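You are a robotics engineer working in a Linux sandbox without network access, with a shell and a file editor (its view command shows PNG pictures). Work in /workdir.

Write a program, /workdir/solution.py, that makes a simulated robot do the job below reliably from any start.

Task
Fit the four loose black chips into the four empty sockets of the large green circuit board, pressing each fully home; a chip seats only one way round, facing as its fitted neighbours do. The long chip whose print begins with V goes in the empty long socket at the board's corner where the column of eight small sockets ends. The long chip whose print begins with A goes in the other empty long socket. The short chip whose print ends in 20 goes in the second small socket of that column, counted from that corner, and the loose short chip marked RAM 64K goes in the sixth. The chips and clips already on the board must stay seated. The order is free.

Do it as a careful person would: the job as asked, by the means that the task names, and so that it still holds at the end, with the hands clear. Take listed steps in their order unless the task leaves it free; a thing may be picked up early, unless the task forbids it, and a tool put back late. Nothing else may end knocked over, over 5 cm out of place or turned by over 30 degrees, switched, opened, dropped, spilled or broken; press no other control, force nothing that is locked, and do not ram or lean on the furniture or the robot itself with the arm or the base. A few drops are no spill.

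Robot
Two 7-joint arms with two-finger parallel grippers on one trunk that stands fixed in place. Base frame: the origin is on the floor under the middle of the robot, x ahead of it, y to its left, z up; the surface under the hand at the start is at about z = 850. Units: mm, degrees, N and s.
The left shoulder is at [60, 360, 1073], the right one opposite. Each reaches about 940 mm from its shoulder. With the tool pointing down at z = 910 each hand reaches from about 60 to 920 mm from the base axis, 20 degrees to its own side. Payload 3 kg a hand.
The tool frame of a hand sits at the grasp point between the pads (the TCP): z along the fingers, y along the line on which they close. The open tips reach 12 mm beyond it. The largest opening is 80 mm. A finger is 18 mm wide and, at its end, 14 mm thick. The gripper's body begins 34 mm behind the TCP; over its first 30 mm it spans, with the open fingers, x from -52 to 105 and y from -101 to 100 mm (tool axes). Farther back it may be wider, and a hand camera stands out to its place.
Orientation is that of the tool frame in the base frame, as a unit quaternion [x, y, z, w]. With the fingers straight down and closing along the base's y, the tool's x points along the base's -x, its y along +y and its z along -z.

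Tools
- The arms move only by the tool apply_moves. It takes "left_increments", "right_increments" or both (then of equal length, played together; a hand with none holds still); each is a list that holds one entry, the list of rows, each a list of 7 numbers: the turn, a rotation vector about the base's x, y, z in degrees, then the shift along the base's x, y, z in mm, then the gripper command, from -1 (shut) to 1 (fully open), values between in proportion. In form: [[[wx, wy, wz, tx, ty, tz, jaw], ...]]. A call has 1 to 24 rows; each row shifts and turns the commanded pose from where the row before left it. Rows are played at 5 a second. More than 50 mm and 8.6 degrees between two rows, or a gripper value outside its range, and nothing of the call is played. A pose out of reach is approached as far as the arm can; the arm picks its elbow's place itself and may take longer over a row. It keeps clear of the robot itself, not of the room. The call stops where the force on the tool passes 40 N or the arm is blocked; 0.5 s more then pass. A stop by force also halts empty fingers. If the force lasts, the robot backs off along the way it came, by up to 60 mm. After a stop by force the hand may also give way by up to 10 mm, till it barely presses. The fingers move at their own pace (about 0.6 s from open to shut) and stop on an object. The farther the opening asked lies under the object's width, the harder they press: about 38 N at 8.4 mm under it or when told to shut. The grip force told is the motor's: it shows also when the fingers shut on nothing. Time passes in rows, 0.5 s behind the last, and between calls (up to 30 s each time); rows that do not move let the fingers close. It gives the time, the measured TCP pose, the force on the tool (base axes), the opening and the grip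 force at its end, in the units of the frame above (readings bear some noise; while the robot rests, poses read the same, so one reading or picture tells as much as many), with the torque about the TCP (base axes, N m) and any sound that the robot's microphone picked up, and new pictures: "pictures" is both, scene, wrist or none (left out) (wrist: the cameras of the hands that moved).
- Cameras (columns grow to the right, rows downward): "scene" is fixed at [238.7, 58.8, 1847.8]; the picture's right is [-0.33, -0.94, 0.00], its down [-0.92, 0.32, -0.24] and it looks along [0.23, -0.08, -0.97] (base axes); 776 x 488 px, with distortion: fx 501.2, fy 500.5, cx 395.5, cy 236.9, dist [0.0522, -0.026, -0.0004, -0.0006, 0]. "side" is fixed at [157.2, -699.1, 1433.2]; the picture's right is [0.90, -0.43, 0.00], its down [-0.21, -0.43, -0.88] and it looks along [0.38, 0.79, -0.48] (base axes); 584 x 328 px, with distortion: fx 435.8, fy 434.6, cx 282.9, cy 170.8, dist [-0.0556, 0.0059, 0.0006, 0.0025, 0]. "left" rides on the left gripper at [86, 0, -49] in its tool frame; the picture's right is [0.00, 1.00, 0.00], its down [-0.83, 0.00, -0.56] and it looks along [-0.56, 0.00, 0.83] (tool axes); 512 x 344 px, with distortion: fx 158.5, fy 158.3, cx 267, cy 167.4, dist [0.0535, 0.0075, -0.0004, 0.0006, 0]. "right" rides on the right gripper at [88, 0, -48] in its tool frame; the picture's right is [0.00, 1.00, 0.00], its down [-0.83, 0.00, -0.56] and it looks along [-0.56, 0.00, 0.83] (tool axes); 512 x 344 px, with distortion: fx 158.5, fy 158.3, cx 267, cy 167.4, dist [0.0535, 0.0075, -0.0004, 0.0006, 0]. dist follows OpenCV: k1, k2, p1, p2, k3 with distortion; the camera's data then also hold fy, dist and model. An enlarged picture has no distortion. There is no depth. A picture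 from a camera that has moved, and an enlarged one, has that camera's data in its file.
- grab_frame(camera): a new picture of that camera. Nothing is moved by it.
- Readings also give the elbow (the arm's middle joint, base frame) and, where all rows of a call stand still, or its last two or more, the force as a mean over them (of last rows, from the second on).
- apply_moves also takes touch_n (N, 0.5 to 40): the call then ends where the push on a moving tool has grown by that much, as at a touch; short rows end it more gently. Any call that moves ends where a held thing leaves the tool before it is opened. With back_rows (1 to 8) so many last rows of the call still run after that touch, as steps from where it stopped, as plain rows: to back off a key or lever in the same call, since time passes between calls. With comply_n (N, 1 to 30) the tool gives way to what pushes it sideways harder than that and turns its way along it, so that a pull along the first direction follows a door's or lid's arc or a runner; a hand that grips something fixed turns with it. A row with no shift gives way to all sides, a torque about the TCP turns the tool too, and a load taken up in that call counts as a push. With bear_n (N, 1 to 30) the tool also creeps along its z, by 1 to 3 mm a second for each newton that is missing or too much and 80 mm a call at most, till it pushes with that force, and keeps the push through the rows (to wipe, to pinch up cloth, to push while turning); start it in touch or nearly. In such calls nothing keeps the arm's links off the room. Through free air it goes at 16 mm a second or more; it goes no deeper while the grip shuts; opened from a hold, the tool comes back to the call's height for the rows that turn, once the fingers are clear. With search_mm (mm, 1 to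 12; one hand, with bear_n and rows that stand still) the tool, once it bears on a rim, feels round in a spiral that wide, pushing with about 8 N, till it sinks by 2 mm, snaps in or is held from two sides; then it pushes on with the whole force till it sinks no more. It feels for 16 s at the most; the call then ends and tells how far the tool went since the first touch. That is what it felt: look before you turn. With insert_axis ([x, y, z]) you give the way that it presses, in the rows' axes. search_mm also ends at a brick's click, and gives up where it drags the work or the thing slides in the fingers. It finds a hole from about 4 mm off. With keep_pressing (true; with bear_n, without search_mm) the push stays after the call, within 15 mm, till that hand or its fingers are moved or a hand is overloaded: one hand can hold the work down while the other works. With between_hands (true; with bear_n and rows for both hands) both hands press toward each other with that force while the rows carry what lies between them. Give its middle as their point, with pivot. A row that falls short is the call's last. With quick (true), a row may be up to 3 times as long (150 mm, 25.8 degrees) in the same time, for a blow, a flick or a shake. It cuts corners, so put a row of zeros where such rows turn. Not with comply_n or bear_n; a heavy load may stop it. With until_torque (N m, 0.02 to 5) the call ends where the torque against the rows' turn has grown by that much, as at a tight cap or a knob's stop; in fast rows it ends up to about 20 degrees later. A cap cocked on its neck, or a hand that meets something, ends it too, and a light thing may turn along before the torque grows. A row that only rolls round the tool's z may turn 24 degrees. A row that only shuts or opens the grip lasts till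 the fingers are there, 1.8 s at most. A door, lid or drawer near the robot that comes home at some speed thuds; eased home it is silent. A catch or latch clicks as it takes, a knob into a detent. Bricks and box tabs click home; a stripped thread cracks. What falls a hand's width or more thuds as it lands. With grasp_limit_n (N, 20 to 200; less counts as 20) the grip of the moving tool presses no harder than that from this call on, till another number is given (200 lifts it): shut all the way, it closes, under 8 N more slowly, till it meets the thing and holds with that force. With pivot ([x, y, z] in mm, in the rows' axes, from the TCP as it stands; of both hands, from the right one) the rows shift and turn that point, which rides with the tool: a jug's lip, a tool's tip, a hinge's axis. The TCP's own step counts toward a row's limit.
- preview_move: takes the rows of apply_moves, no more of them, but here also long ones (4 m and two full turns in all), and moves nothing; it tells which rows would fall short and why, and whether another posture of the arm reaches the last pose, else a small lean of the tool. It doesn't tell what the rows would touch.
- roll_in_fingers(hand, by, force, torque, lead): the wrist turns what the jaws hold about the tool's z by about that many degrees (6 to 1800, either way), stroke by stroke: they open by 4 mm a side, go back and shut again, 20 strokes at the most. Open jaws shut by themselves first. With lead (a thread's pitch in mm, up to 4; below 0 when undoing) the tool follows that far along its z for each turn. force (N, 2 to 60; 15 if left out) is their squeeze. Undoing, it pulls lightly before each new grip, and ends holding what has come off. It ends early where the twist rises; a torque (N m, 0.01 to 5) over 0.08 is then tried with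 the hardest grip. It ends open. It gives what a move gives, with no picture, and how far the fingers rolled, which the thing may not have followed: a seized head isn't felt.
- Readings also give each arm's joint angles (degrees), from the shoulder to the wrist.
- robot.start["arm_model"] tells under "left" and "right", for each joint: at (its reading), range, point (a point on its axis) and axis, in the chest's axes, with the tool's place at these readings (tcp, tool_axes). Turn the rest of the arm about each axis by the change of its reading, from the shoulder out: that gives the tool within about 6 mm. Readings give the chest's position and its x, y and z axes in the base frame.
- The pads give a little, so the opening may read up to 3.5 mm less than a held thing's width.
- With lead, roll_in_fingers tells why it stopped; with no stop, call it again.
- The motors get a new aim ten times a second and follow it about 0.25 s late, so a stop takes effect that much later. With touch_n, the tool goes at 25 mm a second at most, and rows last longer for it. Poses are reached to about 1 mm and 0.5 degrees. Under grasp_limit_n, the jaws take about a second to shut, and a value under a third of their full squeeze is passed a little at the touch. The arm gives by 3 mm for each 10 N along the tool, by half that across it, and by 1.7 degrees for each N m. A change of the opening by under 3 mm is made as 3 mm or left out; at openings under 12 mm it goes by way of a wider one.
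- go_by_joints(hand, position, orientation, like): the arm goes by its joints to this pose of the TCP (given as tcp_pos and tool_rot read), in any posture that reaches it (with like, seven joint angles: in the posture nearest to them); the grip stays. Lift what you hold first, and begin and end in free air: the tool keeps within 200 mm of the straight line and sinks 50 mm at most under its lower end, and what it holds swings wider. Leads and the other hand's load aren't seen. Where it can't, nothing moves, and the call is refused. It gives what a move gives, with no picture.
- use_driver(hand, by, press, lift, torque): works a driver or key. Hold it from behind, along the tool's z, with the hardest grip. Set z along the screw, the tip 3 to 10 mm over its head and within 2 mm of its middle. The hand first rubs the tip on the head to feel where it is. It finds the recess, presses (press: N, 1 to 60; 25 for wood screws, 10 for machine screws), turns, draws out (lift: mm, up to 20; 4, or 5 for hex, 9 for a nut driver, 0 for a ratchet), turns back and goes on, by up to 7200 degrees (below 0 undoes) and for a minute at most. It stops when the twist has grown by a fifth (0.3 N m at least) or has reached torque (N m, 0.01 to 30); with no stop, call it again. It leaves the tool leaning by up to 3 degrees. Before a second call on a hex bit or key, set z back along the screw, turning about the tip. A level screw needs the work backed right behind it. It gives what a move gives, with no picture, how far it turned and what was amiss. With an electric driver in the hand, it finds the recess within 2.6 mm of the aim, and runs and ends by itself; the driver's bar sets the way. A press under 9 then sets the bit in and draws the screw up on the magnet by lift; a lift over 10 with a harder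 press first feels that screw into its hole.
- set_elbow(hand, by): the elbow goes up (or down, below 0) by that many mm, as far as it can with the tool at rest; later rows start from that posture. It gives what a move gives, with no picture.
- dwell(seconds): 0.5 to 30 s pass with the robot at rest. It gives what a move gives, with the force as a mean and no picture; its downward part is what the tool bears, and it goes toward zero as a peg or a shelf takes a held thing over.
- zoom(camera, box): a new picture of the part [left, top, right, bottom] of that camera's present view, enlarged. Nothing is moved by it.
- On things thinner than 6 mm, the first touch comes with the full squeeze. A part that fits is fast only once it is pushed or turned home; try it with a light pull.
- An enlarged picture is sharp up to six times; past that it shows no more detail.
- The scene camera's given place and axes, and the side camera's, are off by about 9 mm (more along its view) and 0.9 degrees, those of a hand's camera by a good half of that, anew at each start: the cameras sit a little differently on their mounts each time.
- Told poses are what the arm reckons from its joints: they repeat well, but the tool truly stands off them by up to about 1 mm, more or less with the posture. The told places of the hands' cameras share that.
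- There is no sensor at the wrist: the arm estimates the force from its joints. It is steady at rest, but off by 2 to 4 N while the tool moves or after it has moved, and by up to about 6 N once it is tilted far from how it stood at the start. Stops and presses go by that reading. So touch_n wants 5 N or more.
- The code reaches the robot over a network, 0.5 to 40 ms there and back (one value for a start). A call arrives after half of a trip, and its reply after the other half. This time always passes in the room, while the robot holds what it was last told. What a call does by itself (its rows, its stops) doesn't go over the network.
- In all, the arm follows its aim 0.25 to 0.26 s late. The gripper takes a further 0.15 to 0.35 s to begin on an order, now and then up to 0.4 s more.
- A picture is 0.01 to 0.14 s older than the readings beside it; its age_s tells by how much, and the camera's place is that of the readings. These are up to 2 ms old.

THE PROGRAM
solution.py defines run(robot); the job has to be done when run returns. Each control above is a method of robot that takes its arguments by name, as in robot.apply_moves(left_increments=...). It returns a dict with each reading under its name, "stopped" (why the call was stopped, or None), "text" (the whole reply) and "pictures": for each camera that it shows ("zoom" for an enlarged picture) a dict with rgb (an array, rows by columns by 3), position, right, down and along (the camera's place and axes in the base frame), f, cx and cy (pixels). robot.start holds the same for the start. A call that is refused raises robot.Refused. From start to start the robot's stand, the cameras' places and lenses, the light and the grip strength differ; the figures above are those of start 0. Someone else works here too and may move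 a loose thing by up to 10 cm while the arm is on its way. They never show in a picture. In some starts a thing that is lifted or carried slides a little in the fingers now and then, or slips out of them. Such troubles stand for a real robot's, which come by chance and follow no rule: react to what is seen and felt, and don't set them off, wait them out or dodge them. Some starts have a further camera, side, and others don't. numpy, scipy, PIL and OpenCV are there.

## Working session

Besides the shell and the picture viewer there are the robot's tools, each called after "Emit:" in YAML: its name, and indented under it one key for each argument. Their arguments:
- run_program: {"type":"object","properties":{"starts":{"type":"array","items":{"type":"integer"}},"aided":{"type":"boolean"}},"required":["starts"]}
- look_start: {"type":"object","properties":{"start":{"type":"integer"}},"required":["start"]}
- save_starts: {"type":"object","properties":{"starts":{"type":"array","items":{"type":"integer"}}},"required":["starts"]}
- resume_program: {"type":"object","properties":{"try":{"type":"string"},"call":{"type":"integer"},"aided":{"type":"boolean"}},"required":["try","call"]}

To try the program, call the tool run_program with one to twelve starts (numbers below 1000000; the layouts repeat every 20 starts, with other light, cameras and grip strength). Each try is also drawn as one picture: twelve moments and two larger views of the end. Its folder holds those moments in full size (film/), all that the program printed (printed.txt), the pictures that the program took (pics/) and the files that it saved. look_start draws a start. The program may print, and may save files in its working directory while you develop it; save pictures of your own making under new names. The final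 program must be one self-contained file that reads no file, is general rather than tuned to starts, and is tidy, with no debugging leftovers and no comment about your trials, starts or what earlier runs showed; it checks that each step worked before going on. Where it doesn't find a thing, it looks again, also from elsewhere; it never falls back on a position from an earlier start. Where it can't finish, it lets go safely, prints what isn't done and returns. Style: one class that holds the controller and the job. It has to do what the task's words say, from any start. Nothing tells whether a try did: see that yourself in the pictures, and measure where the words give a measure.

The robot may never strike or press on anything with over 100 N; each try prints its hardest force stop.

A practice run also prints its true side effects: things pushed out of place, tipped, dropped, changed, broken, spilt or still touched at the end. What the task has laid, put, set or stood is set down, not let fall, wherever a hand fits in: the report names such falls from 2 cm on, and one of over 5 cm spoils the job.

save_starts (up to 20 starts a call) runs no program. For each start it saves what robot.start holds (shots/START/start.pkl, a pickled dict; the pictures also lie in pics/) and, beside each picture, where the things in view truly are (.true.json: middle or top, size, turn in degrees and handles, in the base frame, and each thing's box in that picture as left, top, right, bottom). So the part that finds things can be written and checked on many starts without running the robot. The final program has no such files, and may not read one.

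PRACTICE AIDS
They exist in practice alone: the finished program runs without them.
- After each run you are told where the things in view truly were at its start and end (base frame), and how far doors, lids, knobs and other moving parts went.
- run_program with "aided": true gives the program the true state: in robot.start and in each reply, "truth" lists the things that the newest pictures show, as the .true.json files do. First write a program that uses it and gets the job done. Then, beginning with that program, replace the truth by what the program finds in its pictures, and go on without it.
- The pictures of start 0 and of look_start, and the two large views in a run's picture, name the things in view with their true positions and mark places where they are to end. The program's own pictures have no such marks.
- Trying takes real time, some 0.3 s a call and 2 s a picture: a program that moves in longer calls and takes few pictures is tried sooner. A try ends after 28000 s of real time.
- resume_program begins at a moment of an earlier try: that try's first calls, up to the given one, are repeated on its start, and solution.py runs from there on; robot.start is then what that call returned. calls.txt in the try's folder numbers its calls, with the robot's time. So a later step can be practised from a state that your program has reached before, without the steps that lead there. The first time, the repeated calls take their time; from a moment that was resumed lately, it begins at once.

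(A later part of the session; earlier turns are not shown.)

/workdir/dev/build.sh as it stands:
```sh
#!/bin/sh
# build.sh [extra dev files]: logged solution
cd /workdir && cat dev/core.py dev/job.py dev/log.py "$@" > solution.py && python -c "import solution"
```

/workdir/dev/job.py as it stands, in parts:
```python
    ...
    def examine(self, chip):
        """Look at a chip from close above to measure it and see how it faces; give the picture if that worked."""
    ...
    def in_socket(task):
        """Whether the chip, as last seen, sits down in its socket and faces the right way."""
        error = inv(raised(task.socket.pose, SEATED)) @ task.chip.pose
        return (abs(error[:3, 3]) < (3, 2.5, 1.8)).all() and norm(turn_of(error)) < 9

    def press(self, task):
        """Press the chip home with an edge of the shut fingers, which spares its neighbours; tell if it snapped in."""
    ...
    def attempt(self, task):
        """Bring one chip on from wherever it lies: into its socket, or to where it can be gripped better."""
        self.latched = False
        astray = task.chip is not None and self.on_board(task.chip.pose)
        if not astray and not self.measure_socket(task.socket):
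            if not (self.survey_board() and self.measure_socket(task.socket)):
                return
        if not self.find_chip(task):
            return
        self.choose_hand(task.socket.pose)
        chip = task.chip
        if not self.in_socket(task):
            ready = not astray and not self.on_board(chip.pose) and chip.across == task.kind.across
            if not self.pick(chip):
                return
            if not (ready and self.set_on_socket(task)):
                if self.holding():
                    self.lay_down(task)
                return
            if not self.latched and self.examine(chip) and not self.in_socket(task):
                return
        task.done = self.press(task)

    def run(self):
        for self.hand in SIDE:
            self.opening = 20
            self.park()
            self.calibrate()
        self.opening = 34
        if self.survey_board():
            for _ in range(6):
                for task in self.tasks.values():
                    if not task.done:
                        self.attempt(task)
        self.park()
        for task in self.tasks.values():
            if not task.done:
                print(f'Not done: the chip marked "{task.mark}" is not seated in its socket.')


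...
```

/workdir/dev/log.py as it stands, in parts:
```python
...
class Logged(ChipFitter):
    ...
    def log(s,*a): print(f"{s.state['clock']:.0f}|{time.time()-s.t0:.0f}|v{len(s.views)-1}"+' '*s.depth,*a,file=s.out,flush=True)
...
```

Emit:
run_program:
  starts: [0,1]

```text
start 0: the program ran to its end; ended at 223 s after 172 calls; force stops 0; side effects: none; picture: runs/010_start0/film.png
truly, at the start (base frame, mm): circuit board middle [693.0, -66.0, 865.0], turned -90.0 degrees; sound chip middle [450.0, -50.0, 854.0], turned -90.0 degrees; processor chip middle [622.0, -76.0, 861.0], turned -90.0 degrees; display chip middle [622.0, -13.0, 861.0], turned -90.0 degrees; test key middle [592.0, 280.0, 878.0], slid to -0.0 (shut 0.0, open 2.0); video chip middle [450.0, 50.0, 854.0], turned -90.0 degrees; spare memory chip middle [470.0, 150.0, 853.0], turned -90.0 degrees; red crocodile clip middle [712.0, -8.0, 886.0], turned -90.0 degrees; memory chip tester middle [618.0, 310.0, 872.0], turned -90.0 degrees; block battery middle [670.0, 319.0, 888.0], turned -90.0 degrees; red banana plug middle [566.0, -395.0, 855.0], turned 63.0 degrees; U11 memory chip middle [400.0, 110.0, 853.0], turned -90.0 degrees; silicone work mat middle [738.0, -62.0, 852.0], turned -91.0 degrees; red test probe middle [534.0, -416.0, 856.0], turned -90.0 degrees; U16 memory chip middle [654.0, 86.0, 861.0], turned -90.0 degrees; black banana plug middle [638.0, -395.0, 855.0], turned 82.0 degrees
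truly, at the end (base frame, mm): circuit board middle [694.0, -67.0, 865.0], turned -90.0 degrees; red test probe middle [534.0, -416.0, 856.0], turned -90.0 degrees; windowed chip middle [553.0, 428.0, 859.0], turned -92.0 degrees; red banana plug middle [566.0, -395.0, 855.0], turned 63.0 degrees; chip tray middle [572.0, 450.0, 854.0], turned -90.0 degrees; windowed chip middle [591.0, 428.0, 859.0], turned -87.0 degrees; black test probe middle [606.0, -416.0, 856.0], turned -90.0 degrees; test key middle [592.0, 280.0, 878.0], slid to -0.0 (shut 0.0, open 2.0); black banana plug middle [638.0, -395.0, 855.0], turned 82.0 degrees; memory chip tester middle [618.0, 310.0, 872.0], turned -90.0 degrees; block battery middle [652.0, 386.0, 858.0], turned -6.0 degrees; block battery middle [670.0, 319.0, 888.0], turned -90.0 degrees; flux brush middle [542.0, 650.0, 860.0], turned -86.0 degrees; battery cell middle [495.0, -650.0, 857.0], turned -82.0 degrees; brass wool tip cleaner middle [695.0, -422.0, 864.0], turned -90.0 degrees; eraser start key middle [732.0, 434.0, 909.0], slid to -0.0 (shut 0.0, open 2.0)
truly, parts that move: test key slides from 0 (shut) to 2 (open) mm: -0 at the start, -0 to -0 on the way, -0 at the end; tester socket lever turns from 0 (shut) to 85 (open) degrees: 0 at the start, 0 to 0 on the way, 0 at the end; eraser start key slides from 0 (shut) to 2 (open) mm: -0 at the start, -0 to -0 on the way, -0 at the end; eraser timer dial turns from 0 (shut) to 270 (open) degrees: 0 at the start, 0 to 0 on the way, 0 at the end; board power switch turns from 0 (shut) to 22 (open) degrees: -0 at the start, -0 to -0 on the way, -0 at the end; colour trimmer turns from 0 (shut) to 240 (open) degrees: 40 at the start, 40 to 40 on the way, 40 at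 the end; channel switch slides from 0 (shut) to 4 (open) mm: 0 at the start, 0 to 0 on the way, 0 at the end

start 1: the program ran to its end; ended at 195 s after 144 calls; force stops 0; side effects: none; picture: runs/010_start1/film.png
truly, at the start (base frame, mm): circuit board middle [643.0, -116.0, 865.0], turned -90.0 degrees; tester socket lever middle [535.0, 290.0, 901.0], turned to 0.0 degrees (shut 0.0, open 85.0); test key middle [542.0, 230.0, 878.0], slid to -0.0 (shut 0.0, open 2.0); block battery middle [620.0, 270.0, 888.0], turned -90.0 degrees; memory chip tester middle [568.0, 260.0, 872.0], turned -90.0 degrees; spare memory chip middle [420.0, 100.0, 853.0], turned -90.0 degrees; colour trimmer middle [583.0, 45.0, 860.0], turned to 40.0 degrees (shut 0.0, open 240.0); block battery middle [602.0, 336.0, 858.0], turned -6.0 degrees; processor chip middle [572.0, -126.0, 861.0], turned -90.0 degrees; U16 memory chip middle [604.0, 36.0, 861.0], turned -90.0 degrees; eraser timer dial middle [674.0, 338.0, 884.0], turned to 0.0 degrees (shut 0.0, open 270.0); U14 memory chip middle [629.0, 36.0, 861.0], turned -90.0 degrees; windowed chip middle [541.0, 378.0, 859.0], turned -87.0 degrees; U13 memory chip middle [642.0, 36.0, 861.0], turned -90.0 degrees; windowed chip middle [503.0, 378.0, 859.0], turned -92.0 degrees; U12 memory chip middle [655.0, 36.0, 861.0], turned -90.0 degrees
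truly, at the end (base frame, mm): circuit board middle [645.0, -116.0, 865.0], turned -90.0 degrees; windowed chip middle [503.0, 378.0, 859.0], turned -92.0 degrees; red test probe middle [484.0, -466.0, 856.0], turned -90.0 degrees; tester socket lever middle [535.0, 290.0, 901.0], turned to 0.0 degrees (shut 0.0, open 85.0); red banana plug middle [516.0, -445.0, 855.0], turned 63.0 degrees; chip tray middle [522.0, 400.0, 854.0], turned -90.0 degrees; windowed chip middle [541.0, 378.0, 859.0], turned -87.0 degrees; black test probe middle [556.0, -466.0, 856.0], turned -90.0 degrees; black banana plug middle [588.0, -445.0, 855.0], turned 82.0 degrees; flux brush middle [492.0, 600.0, 860.0], turned -86.0 degrees; block battery middle [602.0, 336.0, 858.0], turned -6.0 degrees; eraser start key middle [682.0, 384.0, 909.0], slid to -0.0 (shut 0.0, open 2.0); cartridge middle [609.0, 523.0, 860.0], turned -85.0 degrees; test key middle [542.0, 230.0, 878.0], slid to -0.0 (shut 0.0, open 2.0); memory chip tester middle [568.0, 260.0, 872.0], turned -90.0 degrees; brass wool tip cleaner middle [645.0, -472.0, 864.0], turned -90.0 degrees
truly, parts that move: tester socket lever turns from 0 (shut) to 85 (open) degrees: 0 at the start, 0 to 0 on the way, 0 at the end; test key slides from 0 (shut) to 2 (open) mm: -0 at the start, -0 to -0 on the way, -0 at the end; colour trimmer turns from 0 (shut) to 240 (open) degrees: 40 at the start, 40 to 40 on the way, 40 at the end; eraser timer dial turns from 0 (shut) to 270 (open) degrees: 0 at the start, 0 to 0 on the way, 0 at the end; eraser start key slides from 0 (shut) to 2 (open) mm: -0 at the start, -0 to -0 on the way, -0 at the end; channel switch slides from 0 (shut) to 4 (open) mm: 0 at the start, 0 to 0 on the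 way, 0 at the end; board power switch turns from 0 (shut) to 22 (open) degrees: -0 at the start, -0 to -0 on the way, -0 at the end
```

```bash
cd /workdir && cat > dev/sum.sh <<'E'
#!/bin/sh
# sum.sh RUN [start]: the key lines of the logs
for d in /workdir/runs/$1_start${2:-*}; do echo "== $d $(tail -1 $d/log.txt | cut -d' ' -f1) $(cat $d/printed.txt | tail -3)"; grep -E ">>|HEARD|let_go|= False|= None|LEFT THE|LIMIT|BLOCK|hold " $d/log.txt | grep -v "attempt.*= None" | sed -E 's/ +/ /g; s/\|[0-9]+\|/|/; s/F \[.*w /w /; s/F CHANGED BY AS MUCH AS WAS AS/T/' | cut -c1-130; done
E
chmod +x dev/sum.sh; dev/sum.sh 010
```

```text
== /workdir/runs/010_start0 223|312|v49 
15|v5 >> attempt V
45|v12 in_socket V = False
52|v14 hold True [0.4 -0.0 -8.0 0.8 0.5 179.6] q0.75
54|v15 hold True [0.1 -0.1 -7.8 0.5 0.3 179.7] q0.77
60|v16 let_go [0.0 0.2 5.8 0.1 -0.3 -0.0]
72|v17 play l 21 28 [623.2 58.3 878.6 0.3 6.6 -90.5] w 0.0 T HEARD snap
73|v17 >> attempt 20
81|v20 in_socket 20 = False
87|v22 hold True [-0.0 -0.1 -6.8 -0.2 -0.3 89.9] q0.99
91|v23 hold True [-0.0 -0.1 -6.8 0.2 -0.3 89.9] q0.97
95|v24 let_go [-0.0 0.0 9.1 0.3 0.1 -0.1]
103|v25 play l 12 6 [659.9 85.9 878.6 -0.1 7.0 -0.4] w 0.0 T HEARD snap
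108|v25 >> attempt 64K
115|v28 in_socket 64K = False
121|v30 hold True [0.2 -0.0 -8.3 -0.4 0.2 90.3] q0.97
124|v30 play l 22 [571.0 141.9 885.0 0.2 0.0 -0.5] w 0.0 THE HELD THING LEFT THE TOOL; 
124|v30 set_on_socket 64K = False
124|v30 >> attempt A
137|v33 in_socket A = False
143|v35 hold True [1.3 -0.1 -9.3 0.1 -0.2 -0.2] q0.76
146|v36 hold True [1.3 -0.1 -9.2 0.1 -0.2 -0.1] q0.79
152|v37 let_go [0.1 -0.1 4.4 0.3 -0.1 -0.1]
161|v38 play r 12 6 [656.1 -150.9 878.4 -0.3 6.7 89.8] w 0.0 T HEARD snap
166|v38 >> attempt 64K
178|v41 locate S[571.0 141.9 856.8 0.0 0.0 89.9],6 = None
179|v42 locate S[571.0 141.9 856.8 0.0 0.0 89.9],6 = None
192|v44 in_socket 64K = False
198|v46 hold True [0.4 -0.0 -8.3 -0.3 0.1 90.7] q0.99
201|v47 hold True [0.4 -0.0 -8.3 -0.0 0.1 90.6] q0.93
206|v48 let_go [-0.4 -0.1 7.8 -0.4 0.3 -0.0]
214|v49 play l 12 6 [712.6 86.5 878.4 -0.0 7.0 -0.5] w 0.0 T HEARD snap
== /workdir/runs/010_start1 195|263|v41 
12|v5 >> attempt V
47|v12 in_socket V = False
54|v14 hold True [0.6 -0.0 -8.7 0.2 0.9 -179.8] q0.80
57|v15 hold True [0.6 -0.0 -8.7 0.1 0.8 -179.9] q0.77
62|v16 let_go [-0.2 -0.3 5.2 0.0 -0.3 0.1]
74|v17 play l 21 28 [571.5 8.6 877.2 0.1 6.4 -90.3] w 0.0 T HEARD snap
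76|v17 >> attempt 20
85|v20 in_socket 20 = False
91|v22 hold True [-0.3 0.1 -7.5 -0.5 0.2 89.5] q0.99
94|v23 hold True [-0.3 0.1 -7.5 -0.2 0.1 89.6] q0.93
99|v24 let_go [0.3 -0.3 8.5 0.2 0.0 0.4]
107|v25 play l 12 6 [609.9 37.1 876.8 0.4 7.1 0.3] w 0.0 T HEARD snap
112|v25 >> attempt 64K
119|v28 in_socket 64K = False
126|v30 hold True [-0.6 0.1 -7.3 -0.9 0.2 89.4] q0.99
131|v31 hold True [-0.5 0.0 -7.4 -0.7 0.0 89.8] q0.97
135|v32 let_go [0.1 -0.4 8.8 0.2 -0.5 0.3]
144|v33 play l 12 6 [662.9 37.1 876.9 -0.0 7.0 -0.1] w 0.0 T HEARD snap
149|v33 >> attempt A
162|v36 in_socket A = False
168|v38 hold True [0.3 0.1 -8.1 -0.2 -0.1 0.2] q0.83
171|v39 hold True [0.3 0.1 -8.1 -0.2 -0.1 0.2] q0.83
177|v40 let_go [0.4 0.5 5.5 -0.2 0.0 -0.0]
190|v41 play r 21 28 [607.0 -202.3 878.1 -0.2 6.9 90.3] w 0.0 T HEARD snap
```

View /workdir/runs/010_start0/film.png

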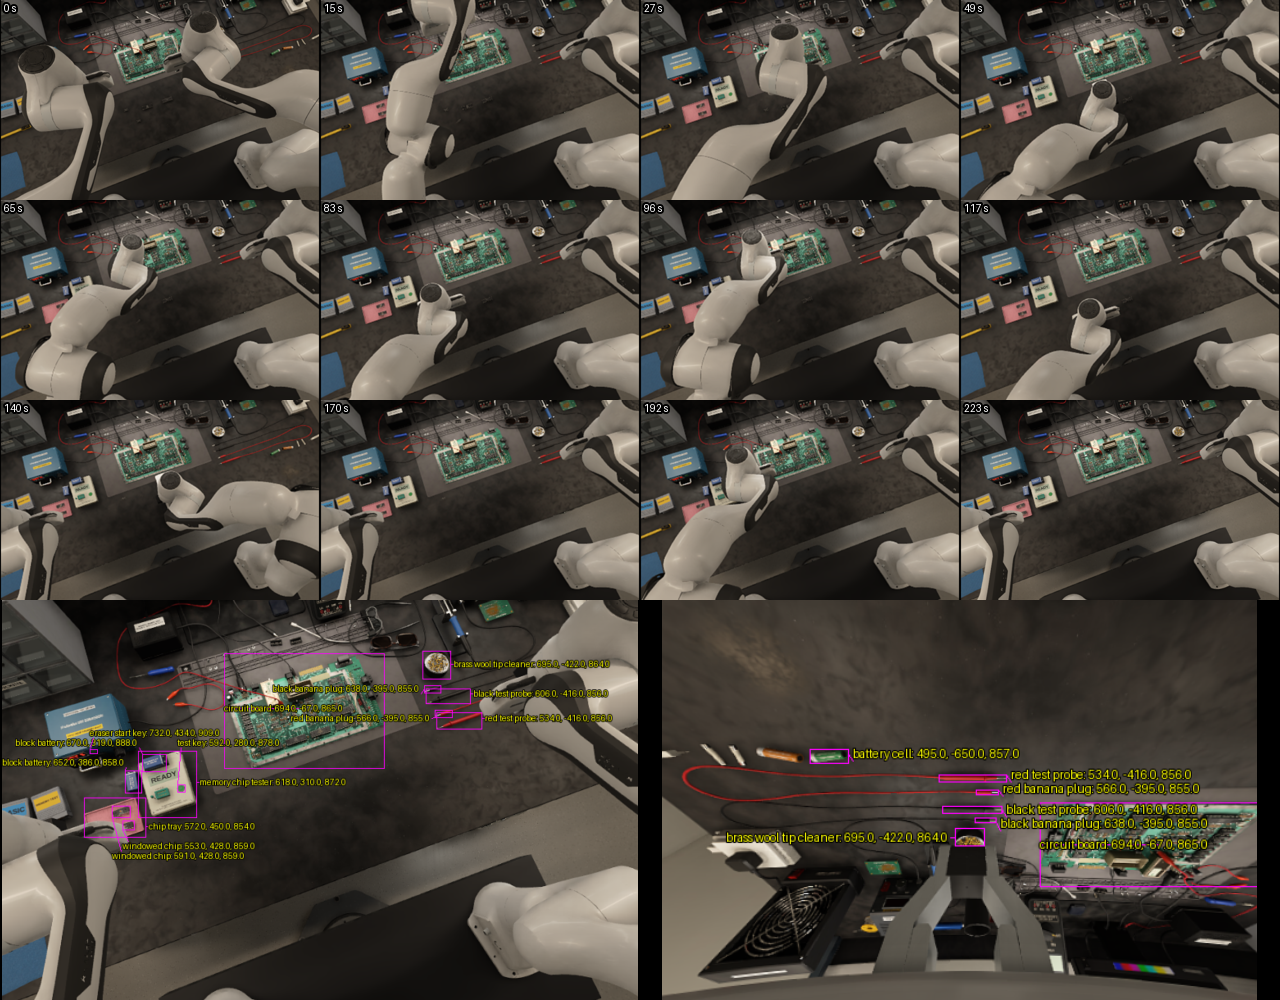

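```bash
cd /workdir && python - <<'E'
s=open('dev/job.py').read()
s=s.replace('''            for _ in range(6):
                for task in self.tasks.values():
                    if not task.done:
                        self.attempt(task)
''','''            for task in list(self.tasks.values()) * 3:
                for _ in range(4):
                    if not task.done:
                        self.attempt(task)
''')
s=s.replace('''        task.done = self.press(task)
''','''        self.press(task)
        task.done = self.in_socket(task) and self.latched if self.examine(chip) else self.latched
''')
open('dev/job.py','w').write(s)
E
dev/build.sh
```

```text
(no output)
```

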